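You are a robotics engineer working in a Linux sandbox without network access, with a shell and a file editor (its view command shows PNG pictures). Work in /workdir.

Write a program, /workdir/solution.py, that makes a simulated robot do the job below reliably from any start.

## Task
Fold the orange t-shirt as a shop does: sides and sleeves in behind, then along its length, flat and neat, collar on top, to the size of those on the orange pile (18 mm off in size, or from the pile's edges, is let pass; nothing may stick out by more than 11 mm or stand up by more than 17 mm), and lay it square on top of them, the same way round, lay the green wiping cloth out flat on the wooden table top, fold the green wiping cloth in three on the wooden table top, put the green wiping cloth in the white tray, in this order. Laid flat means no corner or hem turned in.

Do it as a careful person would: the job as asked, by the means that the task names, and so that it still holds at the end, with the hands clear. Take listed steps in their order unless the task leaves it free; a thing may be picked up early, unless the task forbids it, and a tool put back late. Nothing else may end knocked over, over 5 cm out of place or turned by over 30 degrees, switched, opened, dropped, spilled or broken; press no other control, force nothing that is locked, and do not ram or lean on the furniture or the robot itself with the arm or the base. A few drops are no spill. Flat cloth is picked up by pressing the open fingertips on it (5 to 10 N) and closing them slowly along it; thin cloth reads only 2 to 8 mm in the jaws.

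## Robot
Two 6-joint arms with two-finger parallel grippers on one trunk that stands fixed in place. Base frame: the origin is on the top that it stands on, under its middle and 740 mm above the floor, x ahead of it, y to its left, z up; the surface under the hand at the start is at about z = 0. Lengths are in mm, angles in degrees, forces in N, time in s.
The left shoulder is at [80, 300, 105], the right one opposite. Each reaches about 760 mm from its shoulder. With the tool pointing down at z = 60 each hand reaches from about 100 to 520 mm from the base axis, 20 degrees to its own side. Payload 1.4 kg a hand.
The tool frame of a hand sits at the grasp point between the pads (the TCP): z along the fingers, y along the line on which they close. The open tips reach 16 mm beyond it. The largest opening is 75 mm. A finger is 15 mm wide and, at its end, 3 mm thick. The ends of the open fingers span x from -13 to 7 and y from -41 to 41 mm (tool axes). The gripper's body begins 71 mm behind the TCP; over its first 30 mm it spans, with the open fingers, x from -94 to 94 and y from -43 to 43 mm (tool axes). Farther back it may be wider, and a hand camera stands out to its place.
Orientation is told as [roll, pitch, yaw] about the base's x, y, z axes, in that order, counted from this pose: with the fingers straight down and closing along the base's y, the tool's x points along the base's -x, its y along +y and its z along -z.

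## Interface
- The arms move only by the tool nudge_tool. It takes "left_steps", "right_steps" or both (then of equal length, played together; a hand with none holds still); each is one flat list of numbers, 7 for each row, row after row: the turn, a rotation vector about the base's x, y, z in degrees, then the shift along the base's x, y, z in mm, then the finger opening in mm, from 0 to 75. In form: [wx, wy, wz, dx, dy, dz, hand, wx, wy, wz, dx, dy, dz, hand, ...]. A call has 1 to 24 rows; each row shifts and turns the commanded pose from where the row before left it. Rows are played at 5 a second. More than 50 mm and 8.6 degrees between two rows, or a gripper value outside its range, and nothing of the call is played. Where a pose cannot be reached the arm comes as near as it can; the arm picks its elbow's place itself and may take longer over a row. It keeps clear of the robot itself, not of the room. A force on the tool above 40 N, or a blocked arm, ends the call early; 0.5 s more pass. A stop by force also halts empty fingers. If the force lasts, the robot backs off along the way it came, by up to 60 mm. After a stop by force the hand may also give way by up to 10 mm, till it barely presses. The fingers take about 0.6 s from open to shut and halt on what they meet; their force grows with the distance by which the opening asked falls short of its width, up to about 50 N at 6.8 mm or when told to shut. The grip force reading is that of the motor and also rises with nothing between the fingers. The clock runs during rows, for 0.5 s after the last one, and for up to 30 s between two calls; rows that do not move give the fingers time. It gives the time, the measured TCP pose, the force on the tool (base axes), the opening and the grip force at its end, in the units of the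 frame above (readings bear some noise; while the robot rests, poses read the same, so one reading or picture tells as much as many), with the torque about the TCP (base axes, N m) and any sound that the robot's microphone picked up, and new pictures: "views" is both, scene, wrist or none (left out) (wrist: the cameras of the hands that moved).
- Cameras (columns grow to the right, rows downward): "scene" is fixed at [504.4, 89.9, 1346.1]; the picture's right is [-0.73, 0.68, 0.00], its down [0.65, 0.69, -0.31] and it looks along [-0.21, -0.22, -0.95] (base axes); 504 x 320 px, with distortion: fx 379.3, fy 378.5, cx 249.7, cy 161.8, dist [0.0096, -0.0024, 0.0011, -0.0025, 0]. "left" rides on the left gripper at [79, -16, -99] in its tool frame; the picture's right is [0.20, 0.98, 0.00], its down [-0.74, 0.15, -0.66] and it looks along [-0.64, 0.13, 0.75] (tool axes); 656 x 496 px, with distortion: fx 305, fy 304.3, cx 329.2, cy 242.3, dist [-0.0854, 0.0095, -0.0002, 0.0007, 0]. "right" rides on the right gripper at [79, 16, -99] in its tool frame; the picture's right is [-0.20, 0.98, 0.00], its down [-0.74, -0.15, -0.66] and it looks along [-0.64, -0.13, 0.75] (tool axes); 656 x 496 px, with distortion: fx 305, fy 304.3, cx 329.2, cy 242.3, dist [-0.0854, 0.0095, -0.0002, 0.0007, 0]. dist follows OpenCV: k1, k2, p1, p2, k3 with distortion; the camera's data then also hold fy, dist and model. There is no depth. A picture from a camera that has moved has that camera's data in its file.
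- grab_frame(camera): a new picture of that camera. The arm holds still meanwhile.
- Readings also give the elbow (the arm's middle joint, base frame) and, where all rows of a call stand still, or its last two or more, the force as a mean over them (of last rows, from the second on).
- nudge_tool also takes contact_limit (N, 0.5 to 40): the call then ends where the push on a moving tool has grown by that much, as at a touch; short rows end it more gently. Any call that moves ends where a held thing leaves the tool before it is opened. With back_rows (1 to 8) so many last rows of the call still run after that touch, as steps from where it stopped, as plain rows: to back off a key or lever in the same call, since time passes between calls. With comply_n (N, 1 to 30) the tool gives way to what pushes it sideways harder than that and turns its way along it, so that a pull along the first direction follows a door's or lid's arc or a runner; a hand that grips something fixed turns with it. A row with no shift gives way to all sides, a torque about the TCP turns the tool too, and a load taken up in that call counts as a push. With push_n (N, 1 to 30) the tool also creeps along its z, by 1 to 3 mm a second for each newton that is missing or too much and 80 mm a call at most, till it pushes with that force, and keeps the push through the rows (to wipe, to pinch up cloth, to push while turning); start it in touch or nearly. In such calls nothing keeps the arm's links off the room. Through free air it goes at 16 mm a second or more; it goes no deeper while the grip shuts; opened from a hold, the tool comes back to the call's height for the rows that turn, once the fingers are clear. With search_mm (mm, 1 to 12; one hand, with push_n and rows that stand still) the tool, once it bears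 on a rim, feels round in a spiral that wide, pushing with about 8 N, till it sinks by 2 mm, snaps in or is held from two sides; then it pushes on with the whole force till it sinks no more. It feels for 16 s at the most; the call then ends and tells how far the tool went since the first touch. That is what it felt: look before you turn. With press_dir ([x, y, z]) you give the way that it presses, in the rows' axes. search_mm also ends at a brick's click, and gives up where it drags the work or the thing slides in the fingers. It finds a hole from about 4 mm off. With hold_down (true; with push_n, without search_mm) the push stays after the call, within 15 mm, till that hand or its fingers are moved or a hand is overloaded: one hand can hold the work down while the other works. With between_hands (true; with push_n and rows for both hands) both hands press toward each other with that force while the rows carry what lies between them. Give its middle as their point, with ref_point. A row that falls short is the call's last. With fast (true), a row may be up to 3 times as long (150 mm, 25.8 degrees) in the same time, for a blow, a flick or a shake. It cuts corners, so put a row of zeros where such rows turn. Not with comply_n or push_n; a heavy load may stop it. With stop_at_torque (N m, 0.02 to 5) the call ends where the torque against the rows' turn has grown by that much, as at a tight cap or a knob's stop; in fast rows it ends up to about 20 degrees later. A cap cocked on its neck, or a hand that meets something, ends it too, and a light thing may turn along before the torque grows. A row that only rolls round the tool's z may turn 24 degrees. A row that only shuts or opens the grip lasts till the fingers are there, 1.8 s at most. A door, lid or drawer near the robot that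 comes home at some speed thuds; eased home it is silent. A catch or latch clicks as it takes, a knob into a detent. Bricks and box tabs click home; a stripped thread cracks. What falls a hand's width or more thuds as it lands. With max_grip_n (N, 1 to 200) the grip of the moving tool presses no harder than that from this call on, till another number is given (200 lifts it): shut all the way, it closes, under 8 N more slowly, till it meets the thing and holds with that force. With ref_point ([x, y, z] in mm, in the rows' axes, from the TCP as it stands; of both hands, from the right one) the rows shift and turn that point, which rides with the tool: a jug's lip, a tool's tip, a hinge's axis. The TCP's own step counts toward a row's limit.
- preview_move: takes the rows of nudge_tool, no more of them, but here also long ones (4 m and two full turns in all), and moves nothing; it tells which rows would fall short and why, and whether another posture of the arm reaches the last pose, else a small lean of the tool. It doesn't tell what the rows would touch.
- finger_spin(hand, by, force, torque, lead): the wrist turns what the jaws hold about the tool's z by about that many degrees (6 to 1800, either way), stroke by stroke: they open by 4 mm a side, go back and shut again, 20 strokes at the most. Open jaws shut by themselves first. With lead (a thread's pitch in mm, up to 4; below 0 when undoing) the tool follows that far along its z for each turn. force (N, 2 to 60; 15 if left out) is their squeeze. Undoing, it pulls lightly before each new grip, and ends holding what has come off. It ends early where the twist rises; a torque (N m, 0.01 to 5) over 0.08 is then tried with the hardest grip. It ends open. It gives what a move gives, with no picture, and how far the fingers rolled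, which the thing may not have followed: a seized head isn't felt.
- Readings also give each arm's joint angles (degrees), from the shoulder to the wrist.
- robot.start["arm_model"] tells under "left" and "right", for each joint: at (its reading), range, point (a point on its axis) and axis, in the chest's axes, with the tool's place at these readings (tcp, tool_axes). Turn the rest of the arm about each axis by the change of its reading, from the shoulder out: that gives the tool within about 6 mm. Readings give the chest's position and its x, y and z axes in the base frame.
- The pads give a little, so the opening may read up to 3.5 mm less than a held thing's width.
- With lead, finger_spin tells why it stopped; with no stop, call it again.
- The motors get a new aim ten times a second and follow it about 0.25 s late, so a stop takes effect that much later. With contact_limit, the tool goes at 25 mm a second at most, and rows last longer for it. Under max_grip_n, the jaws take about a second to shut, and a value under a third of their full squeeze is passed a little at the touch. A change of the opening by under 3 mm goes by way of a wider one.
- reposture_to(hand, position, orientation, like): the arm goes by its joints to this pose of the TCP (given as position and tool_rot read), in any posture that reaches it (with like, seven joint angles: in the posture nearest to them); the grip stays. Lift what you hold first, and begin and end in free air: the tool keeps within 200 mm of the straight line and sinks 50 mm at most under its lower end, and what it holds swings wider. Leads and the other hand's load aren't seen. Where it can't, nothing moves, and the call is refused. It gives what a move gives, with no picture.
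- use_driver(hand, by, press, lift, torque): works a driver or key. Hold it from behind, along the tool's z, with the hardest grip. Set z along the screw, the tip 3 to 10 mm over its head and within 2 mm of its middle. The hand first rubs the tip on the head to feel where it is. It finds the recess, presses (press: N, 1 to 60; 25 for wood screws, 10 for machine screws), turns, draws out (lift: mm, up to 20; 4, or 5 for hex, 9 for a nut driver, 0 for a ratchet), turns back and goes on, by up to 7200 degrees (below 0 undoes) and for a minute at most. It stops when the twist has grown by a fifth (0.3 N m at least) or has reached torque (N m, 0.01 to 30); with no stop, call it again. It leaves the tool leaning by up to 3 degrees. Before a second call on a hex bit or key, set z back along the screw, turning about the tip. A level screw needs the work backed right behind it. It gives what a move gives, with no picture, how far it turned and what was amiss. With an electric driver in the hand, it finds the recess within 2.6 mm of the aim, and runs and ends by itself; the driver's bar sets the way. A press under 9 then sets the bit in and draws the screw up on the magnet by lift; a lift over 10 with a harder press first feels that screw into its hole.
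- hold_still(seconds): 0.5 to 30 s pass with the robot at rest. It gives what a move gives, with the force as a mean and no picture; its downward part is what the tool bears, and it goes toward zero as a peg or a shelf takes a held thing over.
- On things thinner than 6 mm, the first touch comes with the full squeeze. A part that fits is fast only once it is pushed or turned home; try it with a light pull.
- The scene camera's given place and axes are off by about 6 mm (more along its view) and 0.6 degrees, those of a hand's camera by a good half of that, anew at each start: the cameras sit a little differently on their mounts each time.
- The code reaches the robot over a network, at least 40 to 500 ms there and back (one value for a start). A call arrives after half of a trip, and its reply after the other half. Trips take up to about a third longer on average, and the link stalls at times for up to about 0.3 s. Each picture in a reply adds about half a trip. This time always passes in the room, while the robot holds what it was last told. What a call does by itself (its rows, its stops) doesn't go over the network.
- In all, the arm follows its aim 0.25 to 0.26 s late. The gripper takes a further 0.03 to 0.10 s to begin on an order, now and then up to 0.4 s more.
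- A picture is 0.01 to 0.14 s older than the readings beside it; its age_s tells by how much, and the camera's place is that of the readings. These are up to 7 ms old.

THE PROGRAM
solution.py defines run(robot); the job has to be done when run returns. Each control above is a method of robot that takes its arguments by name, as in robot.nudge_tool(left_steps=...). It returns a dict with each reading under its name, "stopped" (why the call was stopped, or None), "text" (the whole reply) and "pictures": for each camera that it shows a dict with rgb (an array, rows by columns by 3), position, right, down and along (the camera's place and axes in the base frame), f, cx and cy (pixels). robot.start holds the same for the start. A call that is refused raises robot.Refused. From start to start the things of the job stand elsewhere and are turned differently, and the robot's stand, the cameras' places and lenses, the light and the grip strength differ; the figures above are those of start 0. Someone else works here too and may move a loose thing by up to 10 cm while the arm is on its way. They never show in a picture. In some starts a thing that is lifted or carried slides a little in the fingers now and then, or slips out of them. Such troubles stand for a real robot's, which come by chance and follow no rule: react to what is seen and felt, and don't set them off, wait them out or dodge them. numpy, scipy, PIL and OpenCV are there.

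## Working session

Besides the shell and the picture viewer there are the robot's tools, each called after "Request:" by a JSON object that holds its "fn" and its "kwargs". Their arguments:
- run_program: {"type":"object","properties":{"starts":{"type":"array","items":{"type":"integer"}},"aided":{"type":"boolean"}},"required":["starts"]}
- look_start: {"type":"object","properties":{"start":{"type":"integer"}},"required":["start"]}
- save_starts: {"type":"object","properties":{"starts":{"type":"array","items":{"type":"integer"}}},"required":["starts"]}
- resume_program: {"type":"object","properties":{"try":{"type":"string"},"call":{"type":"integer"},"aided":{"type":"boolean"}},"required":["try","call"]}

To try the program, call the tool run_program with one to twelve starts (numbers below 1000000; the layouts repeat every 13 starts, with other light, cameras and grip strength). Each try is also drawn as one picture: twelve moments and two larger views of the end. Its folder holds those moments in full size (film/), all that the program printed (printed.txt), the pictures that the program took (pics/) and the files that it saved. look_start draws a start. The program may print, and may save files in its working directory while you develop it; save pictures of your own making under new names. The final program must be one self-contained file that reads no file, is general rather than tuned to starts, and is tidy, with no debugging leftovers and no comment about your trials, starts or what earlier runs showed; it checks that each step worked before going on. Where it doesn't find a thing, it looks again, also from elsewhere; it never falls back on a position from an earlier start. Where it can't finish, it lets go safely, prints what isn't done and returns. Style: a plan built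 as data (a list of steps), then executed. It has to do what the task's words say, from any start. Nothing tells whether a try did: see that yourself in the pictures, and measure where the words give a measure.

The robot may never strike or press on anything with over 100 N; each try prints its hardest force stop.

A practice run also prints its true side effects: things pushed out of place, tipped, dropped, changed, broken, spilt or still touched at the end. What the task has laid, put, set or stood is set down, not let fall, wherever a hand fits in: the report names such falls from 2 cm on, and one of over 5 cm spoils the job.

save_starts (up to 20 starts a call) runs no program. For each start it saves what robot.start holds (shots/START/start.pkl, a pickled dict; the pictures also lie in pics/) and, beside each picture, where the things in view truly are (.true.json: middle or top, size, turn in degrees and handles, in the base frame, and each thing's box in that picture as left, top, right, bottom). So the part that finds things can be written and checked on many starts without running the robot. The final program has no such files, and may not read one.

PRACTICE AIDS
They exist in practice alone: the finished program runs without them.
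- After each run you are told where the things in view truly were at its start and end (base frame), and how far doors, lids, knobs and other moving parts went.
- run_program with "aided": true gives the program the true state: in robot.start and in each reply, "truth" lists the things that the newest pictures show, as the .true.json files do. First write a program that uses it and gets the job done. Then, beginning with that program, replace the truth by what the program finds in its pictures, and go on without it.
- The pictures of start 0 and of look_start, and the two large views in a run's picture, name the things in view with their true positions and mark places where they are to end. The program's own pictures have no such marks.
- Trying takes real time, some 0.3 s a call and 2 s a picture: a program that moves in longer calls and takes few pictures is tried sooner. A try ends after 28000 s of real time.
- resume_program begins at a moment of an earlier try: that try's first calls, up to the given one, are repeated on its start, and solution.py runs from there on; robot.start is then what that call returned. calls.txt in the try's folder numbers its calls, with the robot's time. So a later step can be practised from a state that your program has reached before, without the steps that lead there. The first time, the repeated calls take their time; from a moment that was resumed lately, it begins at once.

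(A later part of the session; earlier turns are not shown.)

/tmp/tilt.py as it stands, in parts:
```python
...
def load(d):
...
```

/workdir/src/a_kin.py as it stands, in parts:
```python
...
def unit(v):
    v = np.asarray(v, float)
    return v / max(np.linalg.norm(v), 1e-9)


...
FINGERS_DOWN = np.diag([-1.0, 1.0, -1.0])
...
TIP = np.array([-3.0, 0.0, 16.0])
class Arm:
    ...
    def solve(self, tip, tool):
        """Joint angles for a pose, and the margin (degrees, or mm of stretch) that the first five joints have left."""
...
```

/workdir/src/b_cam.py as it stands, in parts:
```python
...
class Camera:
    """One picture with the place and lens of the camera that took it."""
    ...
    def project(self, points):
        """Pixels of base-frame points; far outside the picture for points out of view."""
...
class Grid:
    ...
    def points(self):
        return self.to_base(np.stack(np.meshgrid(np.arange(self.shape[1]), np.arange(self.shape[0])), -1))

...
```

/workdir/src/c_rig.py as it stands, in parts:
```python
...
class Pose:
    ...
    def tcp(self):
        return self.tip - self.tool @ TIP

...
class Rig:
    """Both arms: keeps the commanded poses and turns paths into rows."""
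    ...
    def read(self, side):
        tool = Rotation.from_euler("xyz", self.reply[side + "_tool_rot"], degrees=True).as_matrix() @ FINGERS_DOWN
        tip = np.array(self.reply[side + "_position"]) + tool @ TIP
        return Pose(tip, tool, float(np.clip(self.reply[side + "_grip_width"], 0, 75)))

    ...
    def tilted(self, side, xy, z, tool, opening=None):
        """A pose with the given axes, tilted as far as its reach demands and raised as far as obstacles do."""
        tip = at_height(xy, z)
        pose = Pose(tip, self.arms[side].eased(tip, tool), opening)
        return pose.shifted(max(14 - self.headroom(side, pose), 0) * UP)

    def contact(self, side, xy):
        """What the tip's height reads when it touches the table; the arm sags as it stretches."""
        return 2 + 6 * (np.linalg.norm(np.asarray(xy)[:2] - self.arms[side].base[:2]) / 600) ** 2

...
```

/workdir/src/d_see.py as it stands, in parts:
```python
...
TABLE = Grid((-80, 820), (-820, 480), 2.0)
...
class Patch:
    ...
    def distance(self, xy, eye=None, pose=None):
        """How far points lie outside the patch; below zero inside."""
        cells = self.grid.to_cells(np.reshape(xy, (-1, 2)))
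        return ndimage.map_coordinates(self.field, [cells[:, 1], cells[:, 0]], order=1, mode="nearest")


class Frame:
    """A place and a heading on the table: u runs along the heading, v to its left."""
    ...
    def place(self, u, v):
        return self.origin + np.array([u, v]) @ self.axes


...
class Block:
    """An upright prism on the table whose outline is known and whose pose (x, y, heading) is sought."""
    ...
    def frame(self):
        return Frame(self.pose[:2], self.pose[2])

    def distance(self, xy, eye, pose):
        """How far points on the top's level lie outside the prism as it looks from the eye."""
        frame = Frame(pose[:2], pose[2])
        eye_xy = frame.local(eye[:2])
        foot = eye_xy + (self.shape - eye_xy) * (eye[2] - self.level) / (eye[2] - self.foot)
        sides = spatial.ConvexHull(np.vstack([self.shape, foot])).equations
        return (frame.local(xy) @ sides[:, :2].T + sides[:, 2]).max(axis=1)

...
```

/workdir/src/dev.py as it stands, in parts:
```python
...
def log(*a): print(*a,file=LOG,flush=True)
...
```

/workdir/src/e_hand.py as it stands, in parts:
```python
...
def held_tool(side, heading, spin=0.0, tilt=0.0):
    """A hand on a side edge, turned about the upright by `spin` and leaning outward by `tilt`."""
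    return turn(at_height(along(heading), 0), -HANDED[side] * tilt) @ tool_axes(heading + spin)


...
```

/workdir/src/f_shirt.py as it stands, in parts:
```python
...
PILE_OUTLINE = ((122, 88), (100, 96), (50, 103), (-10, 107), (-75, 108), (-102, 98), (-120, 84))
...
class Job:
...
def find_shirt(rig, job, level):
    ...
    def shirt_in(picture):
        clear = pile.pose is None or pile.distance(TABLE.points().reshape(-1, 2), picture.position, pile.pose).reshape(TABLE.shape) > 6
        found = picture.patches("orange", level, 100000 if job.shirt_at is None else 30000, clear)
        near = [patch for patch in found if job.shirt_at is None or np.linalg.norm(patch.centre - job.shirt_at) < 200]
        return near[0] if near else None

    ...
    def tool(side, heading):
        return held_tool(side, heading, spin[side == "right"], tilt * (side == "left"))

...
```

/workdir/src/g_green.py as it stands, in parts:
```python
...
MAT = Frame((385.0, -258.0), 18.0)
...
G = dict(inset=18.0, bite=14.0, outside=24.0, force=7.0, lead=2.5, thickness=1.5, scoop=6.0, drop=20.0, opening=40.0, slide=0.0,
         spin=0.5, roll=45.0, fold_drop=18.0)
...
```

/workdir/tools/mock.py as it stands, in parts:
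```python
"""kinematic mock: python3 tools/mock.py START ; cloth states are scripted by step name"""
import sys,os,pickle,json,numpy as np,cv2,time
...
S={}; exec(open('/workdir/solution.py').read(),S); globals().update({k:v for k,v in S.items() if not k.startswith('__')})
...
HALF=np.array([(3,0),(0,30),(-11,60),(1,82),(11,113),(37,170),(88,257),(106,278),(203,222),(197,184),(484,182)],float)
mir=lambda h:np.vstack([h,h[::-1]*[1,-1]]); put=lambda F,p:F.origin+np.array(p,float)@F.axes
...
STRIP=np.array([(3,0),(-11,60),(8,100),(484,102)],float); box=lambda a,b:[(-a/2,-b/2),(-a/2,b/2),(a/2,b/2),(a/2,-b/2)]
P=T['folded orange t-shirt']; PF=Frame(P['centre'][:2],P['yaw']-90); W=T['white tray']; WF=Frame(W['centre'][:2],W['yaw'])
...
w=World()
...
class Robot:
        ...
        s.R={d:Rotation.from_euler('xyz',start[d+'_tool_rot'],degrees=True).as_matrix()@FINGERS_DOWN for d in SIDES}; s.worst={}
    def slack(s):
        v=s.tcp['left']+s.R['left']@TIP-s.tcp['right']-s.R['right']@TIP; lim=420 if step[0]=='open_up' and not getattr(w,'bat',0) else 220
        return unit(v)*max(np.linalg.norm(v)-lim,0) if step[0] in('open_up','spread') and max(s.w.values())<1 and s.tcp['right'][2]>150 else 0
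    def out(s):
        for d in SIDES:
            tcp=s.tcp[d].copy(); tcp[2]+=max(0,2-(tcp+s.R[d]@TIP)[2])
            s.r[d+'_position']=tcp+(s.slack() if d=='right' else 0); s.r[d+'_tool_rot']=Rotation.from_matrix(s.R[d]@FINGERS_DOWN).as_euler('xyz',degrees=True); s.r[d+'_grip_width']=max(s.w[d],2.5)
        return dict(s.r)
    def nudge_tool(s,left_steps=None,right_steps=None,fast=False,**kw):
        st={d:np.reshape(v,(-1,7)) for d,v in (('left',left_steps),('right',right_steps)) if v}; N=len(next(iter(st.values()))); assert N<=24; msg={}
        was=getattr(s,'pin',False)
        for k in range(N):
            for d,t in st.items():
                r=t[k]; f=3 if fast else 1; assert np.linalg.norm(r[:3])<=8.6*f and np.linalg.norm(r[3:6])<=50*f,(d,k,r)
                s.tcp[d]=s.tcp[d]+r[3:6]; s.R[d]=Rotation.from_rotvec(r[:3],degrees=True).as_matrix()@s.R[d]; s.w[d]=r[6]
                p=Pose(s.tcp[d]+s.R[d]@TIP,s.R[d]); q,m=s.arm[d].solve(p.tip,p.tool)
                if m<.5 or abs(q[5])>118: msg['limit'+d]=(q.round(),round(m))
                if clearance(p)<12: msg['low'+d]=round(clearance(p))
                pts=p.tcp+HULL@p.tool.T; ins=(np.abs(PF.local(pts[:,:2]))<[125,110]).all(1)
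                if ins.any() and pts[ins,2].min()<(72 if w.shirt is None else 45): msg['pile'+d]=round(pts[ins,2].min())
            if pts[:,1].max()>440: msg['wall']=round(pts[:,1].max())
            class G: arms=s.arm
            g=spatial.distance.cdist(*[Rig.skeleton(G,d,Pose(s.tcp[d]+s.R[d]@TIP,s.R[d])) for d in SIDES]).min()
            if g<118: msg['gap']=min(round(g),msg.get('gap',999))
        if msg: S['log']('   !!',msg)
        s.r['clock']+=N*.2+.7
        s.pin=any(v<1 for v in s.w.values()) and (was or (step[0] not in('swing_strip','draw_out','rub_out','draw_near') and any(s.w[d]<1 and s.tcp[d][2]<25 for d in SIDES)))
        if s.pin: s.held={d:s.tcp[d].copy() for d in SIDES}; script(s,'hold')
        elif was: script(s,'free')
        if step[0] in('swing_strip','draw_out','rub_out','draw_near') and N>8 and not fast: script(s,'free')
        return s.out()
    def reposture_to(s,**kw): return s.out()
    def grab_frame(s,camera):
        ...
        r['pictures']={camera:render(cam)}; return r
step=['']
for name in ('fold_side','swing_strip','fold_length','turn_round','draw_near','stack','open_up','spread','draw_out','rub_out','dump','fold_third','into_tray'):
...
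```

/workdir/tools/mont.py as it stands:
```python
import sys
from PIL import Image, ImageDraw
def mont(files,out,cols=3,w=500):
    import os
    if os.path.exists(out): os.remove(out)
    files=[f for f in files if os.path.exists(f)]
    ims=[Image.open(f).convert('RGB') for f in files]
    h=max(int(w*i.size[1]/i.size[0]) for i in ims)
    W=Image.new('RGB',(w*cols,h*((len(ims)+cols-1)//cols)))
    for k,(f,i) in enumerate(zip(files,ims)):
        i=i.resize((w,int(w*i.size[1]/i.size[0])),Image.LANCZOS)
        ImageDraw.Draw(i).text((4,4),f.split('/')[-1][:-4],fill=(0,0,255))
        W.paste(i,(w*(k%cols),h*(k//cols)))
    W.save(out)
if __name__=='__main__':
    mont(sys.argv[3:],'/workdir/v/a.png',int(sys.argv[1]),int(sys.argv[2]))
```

```bash
cd /workdir; python3 - <<'E'
p='src/f_shirt.py'; s=open(p).read()
s=s.replace('''        clear = pile.pose is None or pile.distance(TABLE.points().reshape(-1, 2), picture.position, pile.pose).reshape(TABLE.shape) > 6
''','''        eye = picture.position
        above = eye[:2] + (TABLE.points().reshape(-1, 2) - eye[:2]) * (eye[2] - pile.level) / (eye[2] - level)
        clear = pile.pose is None or pile.distance(above, eye, pile.pose).reshape(TABLE.shape) > 5
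''')
open(p,'w').write(s)
p='tools/mock.py'; s=open(p).read()
a=s.index("    def slack(s):"); b=s.index("    def out(s):")
s=s[:a]+'''    def slack(s):
        v=s.tcp['left']+s.R['left']@TIP-s.tcp['right']-s.R['right']@TIP; lim=400 if where('open_up') else 205
        return unit(v)*max(np.linalg.norm(v)-lim,0) if where('lay_by_two') and max(s.w.values())<1 and s.tcp['right'][2]>150 else 0
'''+s[b:]
s=s.replace("max(s.w[d],2.5)","max(s.w[d],3.5)")
a=s.index("        s.pin=any("); b=s.index("        return s.out()\n    def repos")
s=s[:a]+"        script(s)\n"+s[b:]
a=s.index("step=['']")
s=s[:a]+'''def where(name):
    f=sys._getframe()
    while f:
        if f.f_code.co_name==name: return f.f_locals
        f=f.f_back
def script(r):
    L=where('fold_side')
    if L and where('carry'): w.shirt=put(F0,np.vstack([STRIP,(HALF if L['sign']>0 else STRIP)[::-1]*[1,-1]]))
    L=where('swing_strip')
    if L: G=L['goal']; w.F=Frame(G.place(11,0),G.heading); w.shirt=put(w.F,mir(STRIP)); w.sz=9
    if where('fold_length') and where('let_go'): w.shirt=put(Frame(w.F.place(365,0),w.F.heading),box(244,212)); w.sz=13
    if where('turn_round') and where('carry'): w.shirt=put(Frame((452,min(-172,P['centre'][1]-297)),11),box(244,212))
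    if where('stack') and where('let_go'): w.shirt=put(PF,box(244,212)); w.sz=54
    if where('dump'): w.shirt=None
    if where('trail') and where('carry') and r.tcp['right'][2]<50:
        w.green=np.array([(335,-505),(270,-290),(320,-150 if w.k==0 else -90),(390,-270)]); w.k+=1
    if where('lay_by_two') and r.tcp['right'][2]<60:
        w.green=put(MAT,[(-113,-20),(94,130),(110,-90),(94,-300),(-113,-150),(-70,-85)]) if where('open_up') else put(Frame(MAT.place(51,0),18),box(375,245))
    if where('draw_near') and where('slide'): w.green=put(MAT,box(376,246))
    L=where('fold_third')
    if L and where('let_go'): w.green=put(Frame(MAT.place(66,0),18),box(252,245)) if L['thirds']==3 else put(Frame(MAT.place(0,0),18),box(128,245))
    if where('into_tray') and where('let_go'): w.green=put(WF,box(245,128))
r=Robot(); t=time.process_time(); S['run'](r); print('clock',r.r['clock'],'cpu',time.process_time()-t)
'''
open(p,'w').write(s)
E
tools/build.sh a_kin.py b_cam.py c_rig.py d_see.py e_hand.py f_shirt.py g_green.py h_plan.py dev.py e13.py; python3 tools/mock.py 2; cut -c1-200 /tmp/mock/log.txt | grep -v -E 'TRUTH|press|shut|held|above|taut'
```

```text
built
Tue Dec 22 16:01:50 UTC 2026
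clock 283.90000000000003 cpu 15.022616549999999
VARIANT {'angle': 85, 'inset': 18, 'bite': 14}
side 1 [ 206.  -249.2] 0.0 [[165, 267, 253, 185, 183, 185, 183], [171, 271, 253, 185, 183, 183, 185]]
STEP fold the shirt's left side in call 2 t 1.9000000000000001
reg right [366.   -8.   48.8] pred [0. 0.] 18 [-0.7  2.2 -0.5 -1.  -1.1  0.4] 1.0
edge right [370.  -1.] [372.3   3. ] head -30 tool [0.0, 0.0, -1.0] normal 60 fit 1.0
  9 carry    t=13.1 |r [ 358.8 -262.9   26.8] err[ 0. -0. -0.] rot[-0. -0. -0.] F[-0.5  0.2 -0.6] w3.5 
fold edge (np.float64(2.239559906183126), np.float64(0.00615429038706181))
 11 carry    t=14.0 |r [ 357.6 -267.9   26.8] err[ 0.  0. -0.] rot[-0. -0. -0.] F[-0.5  0.2 -0.6] w3.5 
fold edge (np.float64(2.239559906183126), np.float64(0.00615429038706181))
 13 carry    t=14.9 |r [ 356.3 -274.3   19.8] err[ 0.  0. -0.] rot[-0. -0. -0.] F[-0.5  0.2 -0.6] w3.5 
 15 free     t=18.1 |r [ 386.9 -327.    74.8] err[0. 0. 0.] rot[-0. -0. -0.] F[-0.5  0.2 -0.6] w20.0 
side 1 [ 206.  -249.2] 0.0 [[99, 101, 101, 99, 101, 103, 101], [171, 271, 253, 185, 183, 183, 185]]
side -1 [ 206.  -249.2] 0.0 [[99, 101, 101, 99, 101, 103, 101], [171, 271, 253, 185, 183, 183, 185]]
STEP fold the shirt's right side in call 17 t 20.8
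reg right [ 367.4 -492.4   47.9] pred [-0.4  1.4] 13 [-1.7 -2.4 -0.1  1.  -1.1 -0.1] 1.0
edge right [ 371. -498.] [ 372.6 -500.9] head 30 tool [0.0, 0.0, -1.0] normal -60 fit 1.0
 24 carry    t=32.4 |r [ 359.8 -237.8   33. ] err[ 0.  0. -0.] rot[-0. -0. -0.] F[-0.5  0.2 -0.6] w3.5 
fold edge (np.float64(1.4083828303138288), np.float64(0.00425059453190239))
 26 carry    t=33.3 |r [ 358.9 -234.5   33. ] err[ 0.  0. -0.] rot[ 0. -0. -0.] F[-0.5  0.2 -0.6] w3.5 
fold edge (np.float64(1.7179177054565586), np.float64(0.0034014304140395))
 28 carry    t=34.2 |r [ 358.2 -230.    26. ] err[ 0.  0. -0.] rot[ 0. -0. -0.] F[-0.5  0.2 -0.6] w3.5 
 30 free     t=37.4 |r [ 388.5 -177.1   81. ] err[ 0.  0. -0.] rot[-0. -0. -0.] F[-0.5  0.2 -0.6] w20.0 
side -1 [ 206.  -249.2] 0.0 [[99, 101, 101, 99, 101, 103, 101], [101, 101, 103, 101, 103, 105, 101]]
strip [ 206.  -248.5] 0.0 496 201 near 192 far 752 [[101, 101, 100, 100, 100, 102, 102], [101, 101, 102, 100, 102, 104, 102]]
STEP bring the shirt within reach of both hands call 32 t 39.5
 34 slid     t=45.3 |r [533.6 -71.5  56.6] err[ 0. -0. -0.] rot[-0. -0.  0.] F[-0.5  0.2 -0.6] w3.5 
strip [ 207.9 -273.2] 18.9 499 204 near 222 far 644 [[101, 104, 102, 103, 102, 103, 104], [102, 102, 102, 103, 103, 102, 104]]
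packet [ 444.2 -191.7] 18.9 499 203 0.99
not done: fold the shirt along its length the shirt is not folded to the pile's size
strip [ 207.9 -273.2] 18.9 499 204 near 222 far 644 [[101, 104, 102, 103, 102, 103, 104], [102, 102, 102, 103, 103, 102, 104]]
STEP fold the shirt along its length call 36 t 47.8
reg left [ 205.7 -171.8   50.8] pred [-0.9  0.3] 10 [-3.9  0.8  0.5 -0.  -0.3  0. ] 1.0
edge left [ 203.1 -166.5] [ 210.4 -164.7] head 19 tool [0.06, -0.16, -0.98] normal 109 fit 1.0
reg right [ 269.3 -355.    47.8] pred [-1.6 -1. ] 7 [-2.7 -3.1  0.5  0.2 -0.6 -0.1] 1.0
edge right [ 269.7 -361. ] [ 277.  -357.6] head 19 tool [0.0, 0.0, -1.0] normal -71 fit 1.0
jaws {'left': array([37.5, 81.8]), 'right': array([ 38. , -82.3])} 0.11526428108050624
 44 carry    t=59.4 |l [544.3 -67.   90. ] err[0. 0. 0.] rot[-0. -0. -0.] F[-0.2 -0.6  0. ] w3.5 |r [ 607.7 -227.6   88.7] err[ 0. -0. -0.] rot[-0.  0.  0.] F[-0.5  0.2 -0.6] w3.5 
hem {'left': -7.860571566963273, 'right': -10.926966580308886}
 47 carry    t=61.1 |l [600.2 -48.   28.6] err[ 0. -0.  0.] rot[ 0.  0. -0.] F[-0.2 -0.6  0. ] w3.5 |r [ 660.  -210.9   28.8] err[-0. -0. -0.] rot[-0.  0.  0.] F[-0.5  0.2 -0.6] w3.5 
 48 settled  t=62.0 |l [608.7 -47.1  28.6] err[ 0. -0.  0.] rot[ 0.  0. -0.] F[-0.2 -0.6  0. ] w3.5 |r [ 660.  -210.9   28.8] err[-0. -0. -0.] rot[-0.  0.  0.] F[-0.5  0.2 -0.6] w3.5 
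 49 free     t=64.1 |l [642.8 -35.4  83.6] err[ 0. -0.  0.] rot[ 0.  0. -0.] F[-0.2 -0.6  0. ] w30.0 |r [ 692.4 -226.7   83.8] err[ 0. -0. -0.] rot[-0.  0.  0.] F[-0.5  0.2 -0.6] w30.0 
packet [ 565.6 -151.1] 18.8 250 214 1.0
packet [ 565.6 -151.1] 18.8 250 214 1.0
STEP turn the shirt the same way round as the pile call 53 t 66.60000000000001
packet [ 565.6 -151.1] 18.8 250 214 1.0
reg right [ 462.8 -187.9   48.6] pred [-1.   0.4] 7 [-1.3 -0.9 -2.1 -0.1 -0.1  0.2] 1.0
edge right [ 450.2 -190.6] [ 448.9 -191. ] head -69 tool [0.0, 0.0, -1.0] normal 199 fit 1.0
 61 carry    t=83.3 |r [ 533.3 -130.9   15.2] err[ 0.  0. -0.] rot[-0.  0. -0.] F[-0.5  0.2 -0.6] w3.5 
 62 free     t=85.4 |r [ 549.7 -123.5   70.2] err[ 0.  0. -0.] rot[-0.  0. -0.] F[-0.5  0.2 -0.6] w30.0 
packet [ 451.9 -172.8] -168.8 249 214 1.0
STEP lay the shirt on the pile call 64 t 89.3
packet [ 451.9 -172.8] -168.8 249 214 1.0
 66 survey   t=93.9 |l [663.1 296.6 108. ] err[0. 0. 0.] rot[ 0. -0.  0.] F[-0.2 -0.6  0. ] w70.0 |r [672.1 136.4 122.5] err[ 0.  0. -0.] rot[-0.  0. -0.] F[-0.5  0.2 -0.6] w70.0 
block [572.3 213.    3.7] [559.  211.6   3.4] []
reg left [663.1 296.6 108. ] pred [-1.1  2.3] 16 [-7.7 -0.4 -1.9 -0.3  3.1 -0.8] 1.0
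reg right [672.1 136.4 122.5] pred [-0.8  2.4] 9 [ 4.2  3.9 -5.9  2.   2.6 -0.9] 1.0
reg left [544.5 -56.6  57. ] pred [-4.3 -0.2] 7 [ 2.5  1.5 -2.4  0.   2.1 -0.6] 1.0
edge left [541.  -62.5] [542.1 -59.7] head 6 tool [0.48, -0.25, -0.84] normal 96 fit 1.0
reg right [ 577.1 -249.    52.6] pred [ 0.8 -0.3] 6 [ 3.  -1.8 -2.4 -0.2  2.5  0.5] 1.0
edge right [ 575.5 -243. ] [ 577.  -243.7] head 16 tool [0.3, 0.09, -0.95] normal -74 fit 1.0
jaws {'left': array([109.1,  82.5]), 'right': array([107.8, -82.9])} hang 233
 77 carry    t=105.8 |l [403.5 -99.3 317.8] err[0. 0. 0.] rot[ 0. -0.  0.] F[-0.2 -0.6  0. ] w3.5 |r [ 433.6 -258.4  317.8] err[ 0.  0. -0.] rot[-0. -0. -0.] F[-0.5  0.2 -0.6] w3.5 
 81 carry    t=108.5 |l [424.4 285.5 315.9] err[0. 0. 0.] rot[ 0. -0.  0.] F[-0.2 -0.6  0. ] w3.5 |r [423.4 117.4 318.9] err[ 0. -0. -0.] rot[-0.  0. -0.] F[-0.5  0.2 -0.6] w3.5 
 82 carry    t=113.2 |l [669.9 300.7  65.1] err[0. 0. 0.] rot[-0. -0.  0.] F[-0.2 -0.6  0. ] w3.5 |r [667.  131.7 128.1] err[ 0. -0. -0.] rot[-0.  0. -0.] F[-0.5  0.2 -0.6] w3.5 
 86 free     t=115.5 |l [676.2 331.1 120.1] err[0. 0. 0.] rot[ 0. -0.  0.] F[-0.2 -0.6  0. ] w32.0 |r [676.8 102.3 183.1] err[ 0. -0. -0.] rot[-0.  0. -0.] F[-0.5  0.2 -0.6] w32.0 
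beyond the pile 9
LEFT []
thirds 3 -401 -324 38 166 164 0.806 [34.6 -2.3 31.4 41.6]
STEP lay the green cloth out flat call 102 t 131.79999999999995
green [ 163.3 -637.8] 0.24 [([218.0, -570.0], 125, 0.0), ([130.0, -563.0], 145, 0.0), ([51.0, -620.0], 93, 0.96), ([190.0, -734.0], 110, 0.84), ([254.0, -668.0], 126, 0.0)]
edge right [  68.7 -621.6] [  64.1 -622.6] head -96 tool [0.0, 0.0, -1.0] normal 174 fit 1.0
109 carry    t=140.6 |r [  84.8 -625.3  120. ] err[-0.  0. -0.] rot[ 0.  0. -0.] F[-0.5  0.2 -0.6] w3.5 
112 carry    t=148.1 |r [ 335. -505.   16.] err[-0. -0. -0.] rot[-0.  0.  0.] F[-0.5  0.2 -0.6] w3.5 
tail [ 320. -154.] 354
114 free     t=150.2 |r [ 335. -541.   71.] err[-0.  0. -0.] rot[-0.  0.  0.] F[-0.5  0.2 -0.6] w22.0 
edge right [ 322.  -171.9] [ 322.1 -169.3] head 4 tool [0.0, 0.0, -1.0] normal 94 fit 1.0
121 carry    t=158.4 |r [ 324.2 -190.6  120. ] err[ 0. -0. -0.] rot[-0. -0.  0.] F[-0.5  0.2 -0.6] w3.5 
124 carry    t=165.1 |r [ 335. -505.   16.] err[-0. -0. -0.] rot[-0.  0.  0.] F[-0.5  0.2 -0.6] w3.5 
tail [322. -98.] 410
edge left [ 323. -116.] [ 322.5 -111.4] head 2 tool [0.06, -0.17, -0.98] normal 92 fit 0.99
132 carry    t=175.7 |l [ 183.6 -201.9  257. ] err[ 0.  0. -0.] rot[ 0. -0.  0.] F[-0.2 -0.6  0. ] w3.5 |r [ 299.1 -557.4  257. ] err[ 0. -0.  0.] rot[-0. -0.  0.] F[-0.5  0.2 -0.6] w3.5 
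133 carry    t=176.6 |l [ 183.5 -201.9  257. ] err[ 0.  0. -0.] rot[ 0. -0.  0.] F[-0.2 -0.6  0. ] w3.5 |r [ 303.4 -570.7  257. ] err[ 0. -0. -0.] rot[-0. -0.  0.] F[-0.5  0.2 -0.6] w3.5 
134 carry    t=177.5 |l [ 183.5 -201.9  257. ] err[0. 0. 0.] rot[ 0. -0.  0.] F[-0.2 -0.6  0. ] w3.5 |r [ 307.1 -582.3  257. ] err[-0.5  1.7  0. ] rot[-0. -0.  0.] F[-0.5  0.2 -0.6] w3.5 
135 carry    t=178.4 |l [ 183.5 -201.8  257. ] err[ 0.  0. -0.] rot[ 0. -0.  0.] F[-0.2 -0.6  0. ] w3.5 |r [ 307.1 -582.3  257. ] err[-4.9 15.  -0. ] rot[-0. -0.  0.] F[-0.5  0.2 -0.6] w3.5 
136 carry    t=179.3 |l [ 183.5 -201.8  257. ] err[0. 0. 0.] rot[ 0. -0.  0.] F[-0.2 -0.6  0. ] w3.5 |r [ 307.1 -582.2  257. ] err[-9.2 28.3 -0. ] rot[-0. -0.  0.] F[-0.5  0.2 -0.6] w3.5 
137 carry    t=182.2 |l [ 438.4 -118.7   31.5] err[ 0.  0. -0.] rot[ 0. -0.  0.] F[-0.2 -0.6  0. ] w3.5 |r [ 563.9 -504.8   31.5] err[ 0. -0. -0.] rot[-0. -0.  0.] F[-0.5  0.2 -0.6] w3.5 
138 free     t=184.5 |r [ 563.9 -520.8   86.5] err[ 0.  0. -0.] rot[-0. -0.  0.] F[-0.5  0.2 -0.6] w40.0 
wings [ 441.7 -117.9] [([434.0, -110.0], 11, 70, 0.77), ([286.0, -310.0], 247, 103, 1.0), ([327.0, -432.0], 334, 103, 0.99), ([563.0, -510.0], 410, 69, 0.81)]
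edge right [ 304.3 -308. ] [ 302.3 -309.9] head -84 tool [0.0, 0.0, -1.0] normal -174 fit 1.0
147 carry    t=199.6 |l [ 183.8 -202.5  388. ] err[ 0.  0. -0.] rot[ 0. -0.  0.] F[-0.2 -0.6  0. ] w3.5 |r [ 247.2 -397.5  388. ] err[-5.9 18.2  0. ] rot[-0. -0.  0.] F[-0.5  0.2 -0.6] w3.5 
148 carry    t=200.5 |l [ 183.8 -202.4  388. ] err[0. 0. 0.] rot[ 0. -0.  0.] F[-0.2 -0.6  0. ] w3.5 |r [ 247.2 -397.4  388. ] err[-10.2  31.5   0. ] rot[-0. -0.  0.] F[-0.5  0.2 -0.6] w3.5 
149 carry    t=205.4 |l [561.4 -79.6  30.6] err[ 0.  0. -0.] rot[ 0. -0.  0.] F[-0.2 -0.6  0. ] w3.5 |r [ 626.6 -280.2   30.6] err[ 0. -0. -0.] rot[-0. -0.  0.] F[-0.5  0.2 -0.6] w3.5 
150 free     t=207.7 |l [564.1 -74.2  85.6] err[ 0.  0. -0.] rot[ 0. -0.  0.] F[-0.2 -0.6  0. ] w40.0 |r [ 631.9 -283.    85.6] err[ 0. -0. -0.] rot[-0. -0.  0.] F[-0.5  0.2 -0.6] w40.0 
draw near -138 0 18 379 246 1.0
154 slid     t=215.6 |l [ 212.6 -226.2   57. ] err[ 0.  0. -0.] rot[-0. -0. -0.] F[-0.2 -0.6  0. ] w3.5 |r [ 265.5 -384.4   52.8] err[ 0. -0. -0.] rot[-0.  0.  0.] F[-0.5  0.2 -0.6] w3.5 
thirds 3 -190 0 18 380 246 1.002 [2.8 3.7 3.1 3.1]
thirds 2 -190 0 18 380 246 1.002 [2.8 3.7 3.1 3.1]
thirds 3 -190 0 18 380 246 1.002 [2.8 3.7 3.1 3.1]
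STEP fold the first third of the green cloth call 156 t 217.70000000000002
reg left [ 185.5 -209.1   51.7] pred [-2.9  0.8] 6 [-2.1 -1.2 -1.7 -0.6  0.  -0.3] 1.0
edge left [ 187.2 -210.2] [ 184.5 -207.6] head -113 tool [0.05, -0.3, -0.95] normal 157 fit 1.0
reg right [ 255.4 -417.    45.6] pred [-2.9 -2.9] 6 [ 0.1 -1.6 -1.6  0.1 -0.7 -0.2] 1.0
edge right [ 255.2 -415.5] [ 253.  -417.4] head -31 tool [0.0, 0.0, -1.0] normal -121 fit 1.0
   !! {'gap': 117}
164 carry    t=229.1 |l [ 383.1 -152.3   25.1] err[0. 0. 0.] rot[-0. -0.  0.] F[-0.2 -0.6  0. ] w3.5 |r [ 442.9 -344.3   22.5] err[-0.  0. -0.] rot[-0.  0.  0.] F[-0.5  0.2 -0.6] w3.5 
165 free     t=231.2 |l [ 431.6 -136.6   80.1] err[0. 0. 0.] rot[-0. -0.  0.] F[-0.2 -0.6  0. ] w24.0 |r [ 491.4 -328.5   77.5] err[-0.  0. -0.] rot[-0.  0.  0.] F[-0.5  0.2 -0.6] w24.0 
thirds 2 -63 0 18 257 245 0.995 [5.7 3.9 1.3 3.4]
thirds 1 -63 0 18 257 245 0.995 [5.7 3.9 1.3 3.4]
thirds 2 -63 0 18 257 245 0.995 [5.7 3.9 1.3 3.4]
STEP fold the green cloth in three call 169 t 233.29999999999998
reg left [ 307.7 -169.3   53.7] pred [-1.5  0.2] 6 [-1.2 -1.3 -2.2 -0.3 -0.3  0.1] 1.0
edge left [ 309.2 -170.2] [ 307.3 -168.9] head -115 tool [0.14, -0.29, -0.94] normal 155 fit 1.0
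reg right [ 375.3 -373.8   47.2] pred [-0.8 -2.1] 5 [ 1.  -1.3 -1.6 -0.4 -0.1 -1. ] 1.0
edge right [ 376.2 -372.8] [ 375.7 -376.2] head -28 tool [0.0, 0.0, -1.0] normal -118 fit 1.0
177 carry    t=245.5 |l [ 386.1 -154.7   25.2] err[0. 0. 0.] rot[-0. -0.  0.] F[-0.2 -0.6  0. ] w3.5 |r [ 442.2 -340.8   22.5] err[-0.  0. -0.] rot[-0.  0.  0.] F[-0.5  0.2 -0.6] w3.5 
178 free     t=247.6 |l [ 434.6 -139.1   80.2] err[0. 0. 0.] rot[-0. -0.  0.] F[-0.2 -0.6  0. ] w24.0 |r [ 490.8 -325.2   77.5] err[-0.  0. -0.] rot[-0.  0.  0.] F[-0.5  0.2 -0.6] w24.0 
thirds 1 -66 -1 18 132 245 0.99 [3.9 3.4 3.6 3.5]
thirds 1 -66 -1 18 132 245 0.99 [3.9 3.4 3.6 3.5]
STEP put the green cloth in the tray call 182 t 249.69999999999996
184 survey   t=255.3 |l [278.7 297.2  66.7] err[0. 0. 0.] rot[-0. -0.  0.] F[-0.2 -0.6  0. ] w70.0 |r [317.4 158.1  70.6] err[ 0.  0. -0.] rot[ 0. -0. -0.] F[-0.5  0.2 -0.6] w70.0 
block [258.3 221.5  19.2] [254.4 223.8  19.6] []
reg left [278.7 297.2  66.7] pred [-9.7  0.1] 9 [-4.9  1.5  0.6 -0.6  0.1 -0.4] 1.0
reg right [317.4 158.1  70.6] pred [-0.7  3.2] 7 [-3.9  2.   0.1  0.   0.2 -0.7] 1.0
reg left [ 309.7 -207.3   51.8] pred [-1.  -0.6] 5 [-1.4  0.8 -0.2 -0.4 -0.2  0.6] 1.0
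edge left [ 302.  -210.1] [ 301.5 -210.3] head -72 tool [0.14, -0.43, -0.89] normal 198 fit 1.0
reg right [ 348.9 -344.3   47.1] pred [-0.6 -1.7] 5 [ 0.2 -1.4  0.7  0.1  0.1  0.1] 1.0
edge right [ 347.6 -346.7] [ 346.6 -347.1] head 108 tool [-0.1, 0.29, -0.95] normal 198 fit 1.0
jaws {'left': array([40.2, 75. ]), 'right': array([ 40.5, -75. ])} hang 107
195 carry    t=267.6 |l [ 385.5 -180.6  155.5] err[0. 0. 0.] rot[-0. -0. -0.] F[-0.2 -0.6  0. ] w3.5 |r [ 430.8 -320.9  155.5] err[ 0.  0. -0.] rot[ 0. -0.  0.] F[-0.5  0.2 -0.6] w3.5 
199 carry    t=270.9 |l [227.2 282.4 147. ] err[ 0.  0. -0.] rot[-0.  0. -0.] F[-0.2 -0.6  0. ] w3.5 |r [218.  123.7 154.9] err[ 0.  0. -0.] rot[ 0. -0. -0.] F[-0.5  0.2 -0.6] w3.5 
200 carry    t=274.4 |l [273.5 302.7  20.7] err[ 0.  0. -0.] rot[-0. -0.  0.] F[-0.2 -0.6  0. ] w3.5 |r [322.7 160.9  24.7] err[ 0.  0. -0.] rot[ 0. -0. -0.] F[-0.5  0.2 -0.6] w3.5 
204 free     t=276.5 |l [292.4 309.4  75.7] err[ 0.  0. -0.] rot[-0. -0.  0.] F[-0.2 -0.6  0. ] w26.0 |r [341.6 167.6  79.7] err[ 0.  0. -0.] rot[ 0. -0. -0.] F[-0.5  0.2 -0.6] w26.0 
   !! {'wall': 444}
beyond the tray -20 1.05
LEFT []
```

```bash
cd /workdir; ls runs/018_start5/film; python3 - <<'E'
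from PIL import Image
import glob
fs=sorted(glob.glob('/workdir/runs/018_start5/film/*'))
print([ (f.split('/')[-1],Image.open(f).size) for f in fs])
E
python3 tools/mont.py 3 640 $(ls runs/018_start5/film/* | sed -n '5,10p')
```

```text
00_0s.png
01_16s.png
02_25s.png
03_39s.png
04_48s.png
05_58s.png
06_82s.png
07_97s.png
08_117s.png
09_137s.png
10_157s.png
11_168s.png
[('00_0s.png', (640, 400)), ('01_16s.png', (640, 400)), ('02_25s.png', (640, 400)), ('03_39s.png', (640, 400)), ('04_48s.png', (640, 400)), ('05_58s.png', (640, 400)), ('06_82s.png', (640, 400)), ('07_97s.png', (640, 400)), ('08_117s.png', (640, 400)), ('09_137s.png', (640, 400)), ('10_157s.png', (640, 400)), ('11_168s.png', (640, 400))]
```

View /workdir/v/a.png

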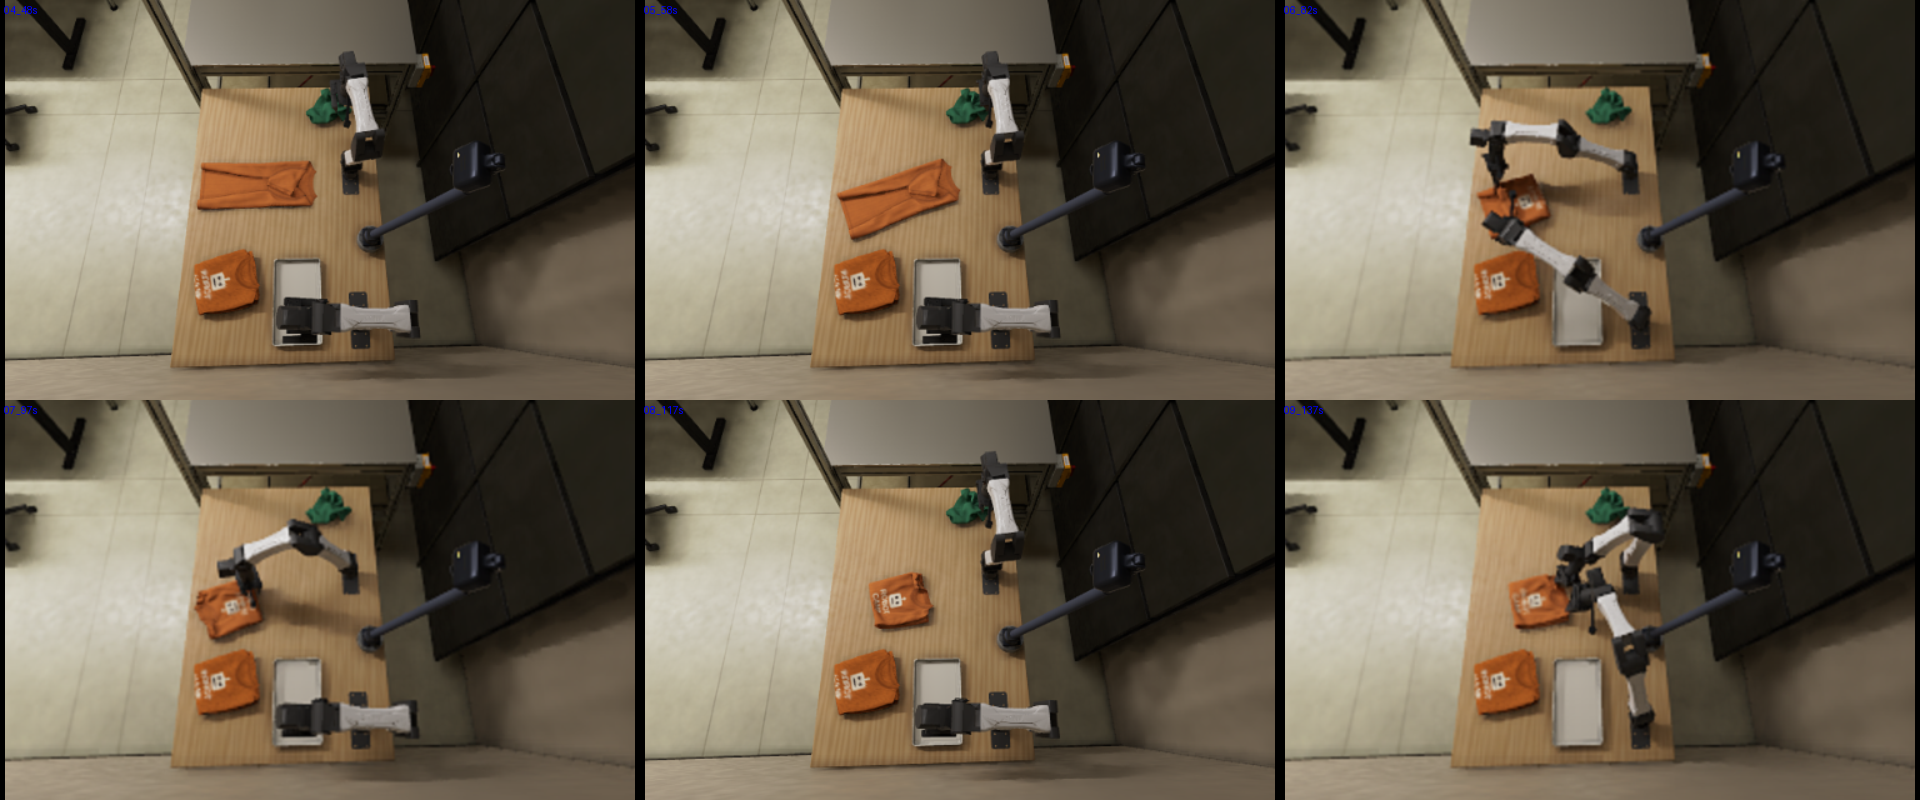

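```bash
cd /workdir; cat > /tmp/r2.py <<'E'
import pickle,numpy as np
S={}
for f in 'a_kin b_cam c_rig d_see e_hand f_shirt'.split(): exec(open(f'/workdir/src/{f}.py').read())
np.set_printoptions(precision=1,suppress=True,linewidth=200)
class R: start=pickle.load(open('/workdir/shots/0/start.pkl','rb'))
rig=Rig(R)
L={0:(554,129,-7),2:(573,213,3),4:(566,133,4),5:(556,151,14),7:(574,187,4),10:(552,226,7),8:(500,212,1)}
for n,p in L.items():
    B=Block('orange',PILE_OUTLINE,6,33); B.pose=np.array(p,float); rig.obstacles={B:65}
    out=[]
    for spin,tilt in [(30,0),(15,0),(0,0),(-20,0),(-45,0),(0,30),(30,30),(30,60),(0,60)]:
        xy=B.frame.place(103,-84); P=rig.tilted('right',xy,57+rig.contact('right',xy),held_tool('right',p[2],spin,tilt))
        q,m=rig.arms['right'].solve(P.tip,P.tool)
        out.append(f"{spin},{tilt}: z{P.tip[2]:.0f} L{np.degrees(np.arccos(-P.tool[2,2])):.0f} j6{q[5]:.0f} m{m:.0f}")
    print(n,round(np.linalg.norm(xy-[60,-300])),' | '.join(out))
E
python3 /tmp/r2.py
```

```text
0 674 30,0: z67 L51 j67 m12 | 15,0: z73 L49 j624 m6 | 0,0: z69 L48 j641 m6 | -20,0: z68 L46 j662 m9 | -45,0: z67 L42 j688 m12 | 0,30: z67 L52 j649 m10 | 30,30: z67 L54 j618 m11 | 30,60: z67 L67 j627 m10 | 0,60: z67 L65 j657 m10
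2 757 30,0: z145 L73 j62 m-9 | 15,0: z140 L73 j620 m-7 | 0,0: z143 L71 j638 m-9 | -20,0: z121 L69 j661 m-1 | -45,0: z90 L64 j687 m3 | 0,30: z127 L72 j655 m-4 | 30,30: z127 L75 j622 m-2 | 30,60: z124 L80 j638 m1 | 0,60: z116 L77 j670 m2
4 710 30,0: z100 L58 j6-5 m-3 | 15,0: z104 L58 j613 m-4 | 0,0: z101 L58 j630 m-0 | -20,0: z100 L56 j653 m2 | -45,0: z68 L51 j679 m6 | 0,30: z95 L60 j645 m0 | 30,30: z104 L63 j613 m2 | 30,60: z76 L72 j629 m5 | 0,60: z80 L71 j661 m8
5 732 30,0: z121 L64 j6-13 m-7 | 15,0: z124 L64 j64 m-8 | 0,0: z120 L64 j622 m-5 | -20,0: z119 L62 j645 m-5 | -45,0: z87 L59 j672 m4 | 0,30: z125 L66 j642 m-4 | 30,30: z123 L68 j68 m-3 | 30,60: z124 L77 j629 m1 | 0,60: z115 L74 j661 m-0
7 746 30,0: z131 L69 j6-1 m-8 | 15,0: z127 L69 j617 m-6 | 0,0: z134 L69 j635 m-5 | -20,0: z116 L65 j657 m-4 | -45,0: z85 L61 j684 m5 | 0,30: z122 L68 j652 m-4 | 30,30: z122 L72 j619 m-1 | 30,60: z107 L78 j636 m2 | 0,60: z114 L75 j668 m4
10 757 30,0: z146 L73 j6-0 m-9 | 15,0: z142 L73 j618 m-7 | 0,0: z145 L71 j636 m-9 | -20,0: z124 L69 j658 m-2 | -45,0: z90 L64 j685 m2 | 0,30: z130 L72 j654 m-2 | 30,30: z128 L75 j620 m-4 | 30,60: z132 L80 j637 m-0 | 0,60: z117 L77 j669 m2
8 694 30,0: z77 L55 j68 m8 | 15,0: z82 L54 j625 m3 | 0,0: z78 L52 j642 m3 | -20,0: z76 L50 j664 m7 | -45,0: z67 L47 j690 m12 | 0,30: z67 L55 j652 m10 | 30,30: z67 L58 j621 m11 | 30,60: z67 L69 j632 m11 | 0,60: z67 L67 j662 m11
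```

```bash
cd /workdir; python3 - <<'E'
import pickle,numpy as np
st=pickle.load(open('/workdir/shots/0/start.pkl','rb'))
m=st['arm_model']['right']; 
for k in m: print(k,np.round(np.array(m[k]),2).tolist())
E
python3 tools/mont.py 2 900 runs/018_start5/film/06_82s.png runs/018_start5/film/09_137s.png runs/018_start5/film/10_157s.png start0/pics/000_scene.png; ls runs/018_start5/film.png
```

```text
at [0.5, 25.25, 0.0, 73.71, 82.27, 89.68, 0.56]
range [[-148.0, 173.0], [-88.0, 118.0], [0.0, 0.0], [2.0, 175.0], [-88.0, 88.0], [2.0, 178.0], [-118.0, 118.0]]
point [[60.0, -300.0, -40.9], [80.0, -299.8, 0.0], [80.0, -299.8, 0.0], [192.6, -298.8, 238.8], [444.0, -296.6, 259.9], [481.9, -296.3, 185.1], [441.6, -296.5, 150.6]]
axis [[0.0, 0.0, 1.0], [-0.01, 1.0, 0.0], [0.0, 0.0, 0.0], [-0.01, 1.0, 0.0], [-0.01, 1.0, 0.0], [-1.0, -0.01, 0.02], [-0.02, 0.01, -1.0]]
runs/018_start5/film.pngTraceback (most recent call last):
    return bound(*args, **kwds)
numpy._core._exceptions._UFuncOutputCastingError: Cannot cast ufunc 'multiply' output from dtype('float64') to dtype('bool') with casting rule 'same_kind'

During handling of the above exception, another exception occurred:

Traceback (most recent call last):
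  File "<stdin>", line 4, in <module>
numpy._core._exceptions._UFuncOutputCastingError: Cannot cast ufunc 'multiply' output from dtype('float64') to dtype('bool') with casting rule 'same_kind'
```

View /workdir/runs/018_start5/film.png

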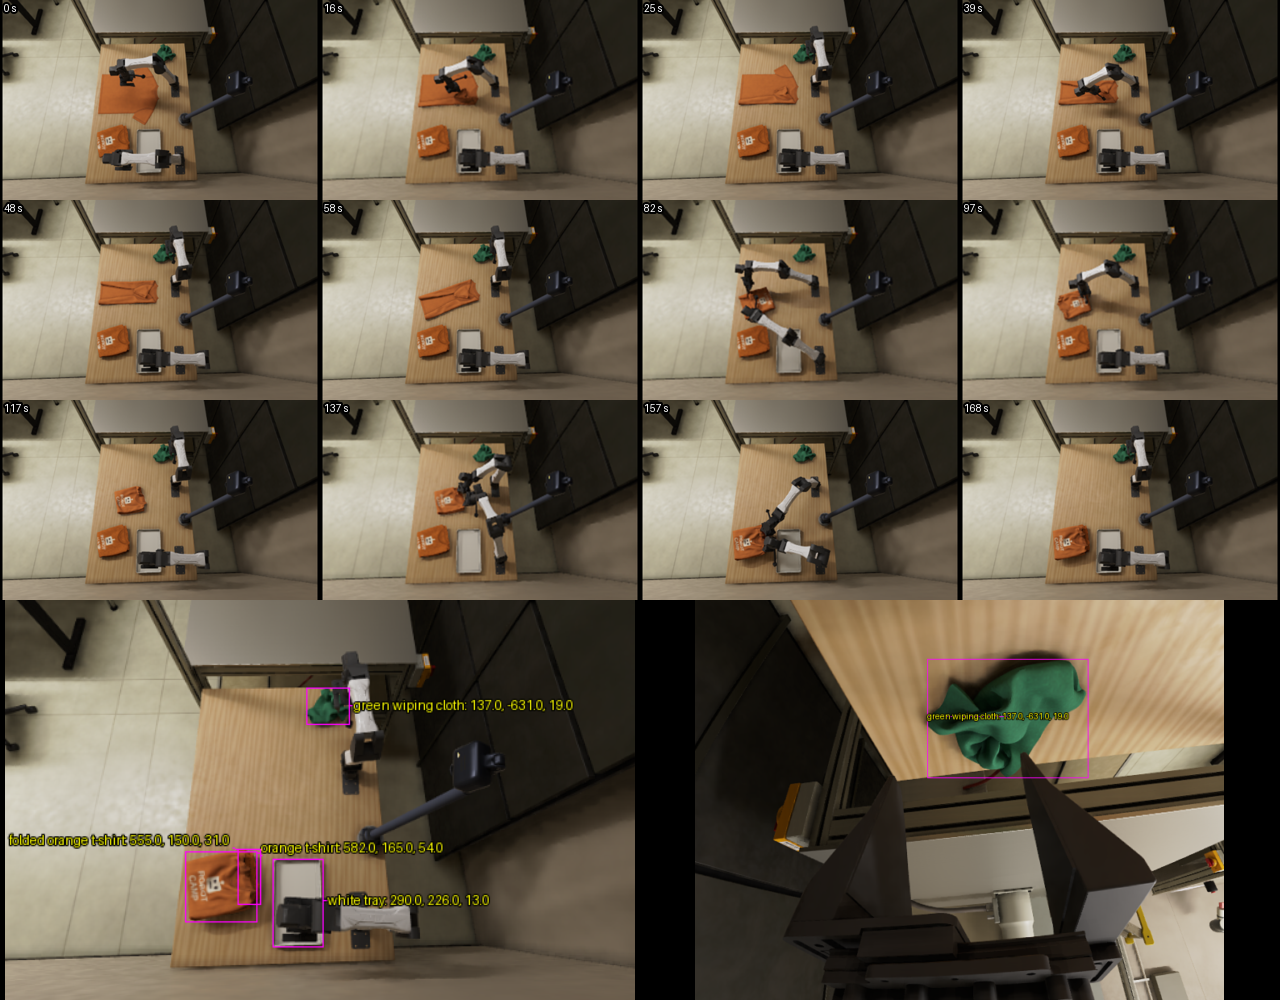

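```bash
cd /workdir; ls runs/018_start5/pics | head -8; cat > /tmp/hull.py <<'E'
import pickle,glob,numpy as np,json
for f in 'a_kin b_cam c_rig'.split(): exec(open(f'/workdir/src/{f}.py').read())
from PIL import Image
out=[]
for d in sorted(glob.glob('/workdir/runs/01[3-8]_start*')):
    try: L=pickle.load(open(d+'/log.pkl','rb'))
    except Exception: continue
    for e in L:
        for c,p in e['pictures'].items():
            if c=='scene': continue
            o='left' if c=='right' else 'right'
            R=Rotation.from_euler('xyz',e[o+'_tool_rot'],degrees=True).as_matrix()@FINGERS_DOWN; t=np.array(e[o+'_position'])
            cam=Camera(dict(p,rgb=np.zeros((2,2,3)))); mid=t+R@[-40,0,-85]; px=cam.project(mid[None])[0]
            dist=np.linalg.norm(mid-cam.position); side=abs(unit(mid-cam.position)@R[:,1])
            if 70<px[0]<590 and 50<px[1]<330 and dist<520: out.append((side/dist**.3,d,e['n'],c,round(dist),round(side,2),px.round(),p,t,R))
out.sort(key=lambda a:-a[0]); print(len(out))
ims=[]
for a in out[:60:10]:
    print(a[1:7]); fs=glob.glob(f'{a[1]}/w_{a[2]:03d}_*.png')
    if not fs:
        k=sum(1 for e in pickle.load(open(a[1]+'/log.pkl','rb')) if e['pictures'] and e['n']<=a[2]); fs=glob.glob(f'{a[1]}/pics/{k:03d}_*.png')
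    im=np.array(Image.open(fs[0]).convert('RGB')); cam=Camera(dict(a[7],rgb=im))
    for x,col in ((-94,(255,0,0)),(-42,(0,255,0)),(16,(0,0,255)),(94,(255,255,0))):
        for y in (-43,43):
            for z in (-71,-101): cv2.circle(im,tuple(cam.project((a[8]+a[9]@[x,y,z])[None])[0].astype(int).tolist()),3,col,-1)
    ims.append(im)
while len(ims)<6: ims.append(ims[0]*0)
Image.fromarray(np.vstack([np.hstack(ims[:3]),np.hstack(ims[3:6])])).save('/workdir/v/a.png')
E
python3 /tmp/hull.py
```

```text
000_left.json
000_left.png
000_right.json
000_right.png
000_scene.json
000_scene.png
002_scene.json
002_scene.pngTraceback (most recent call last):
  File "/tmp/hull.py", line 12, in <module>
    R=Rotation.from_euler('xyz',e[o+'_tool_rot'],degrees=True).as_matrix()@FINGERS_DOWN; t=np.array(e[o+'_position'])
                                ~^^^^^^^^^^^^^^^
KeyError: 'left_tool_rot'
```

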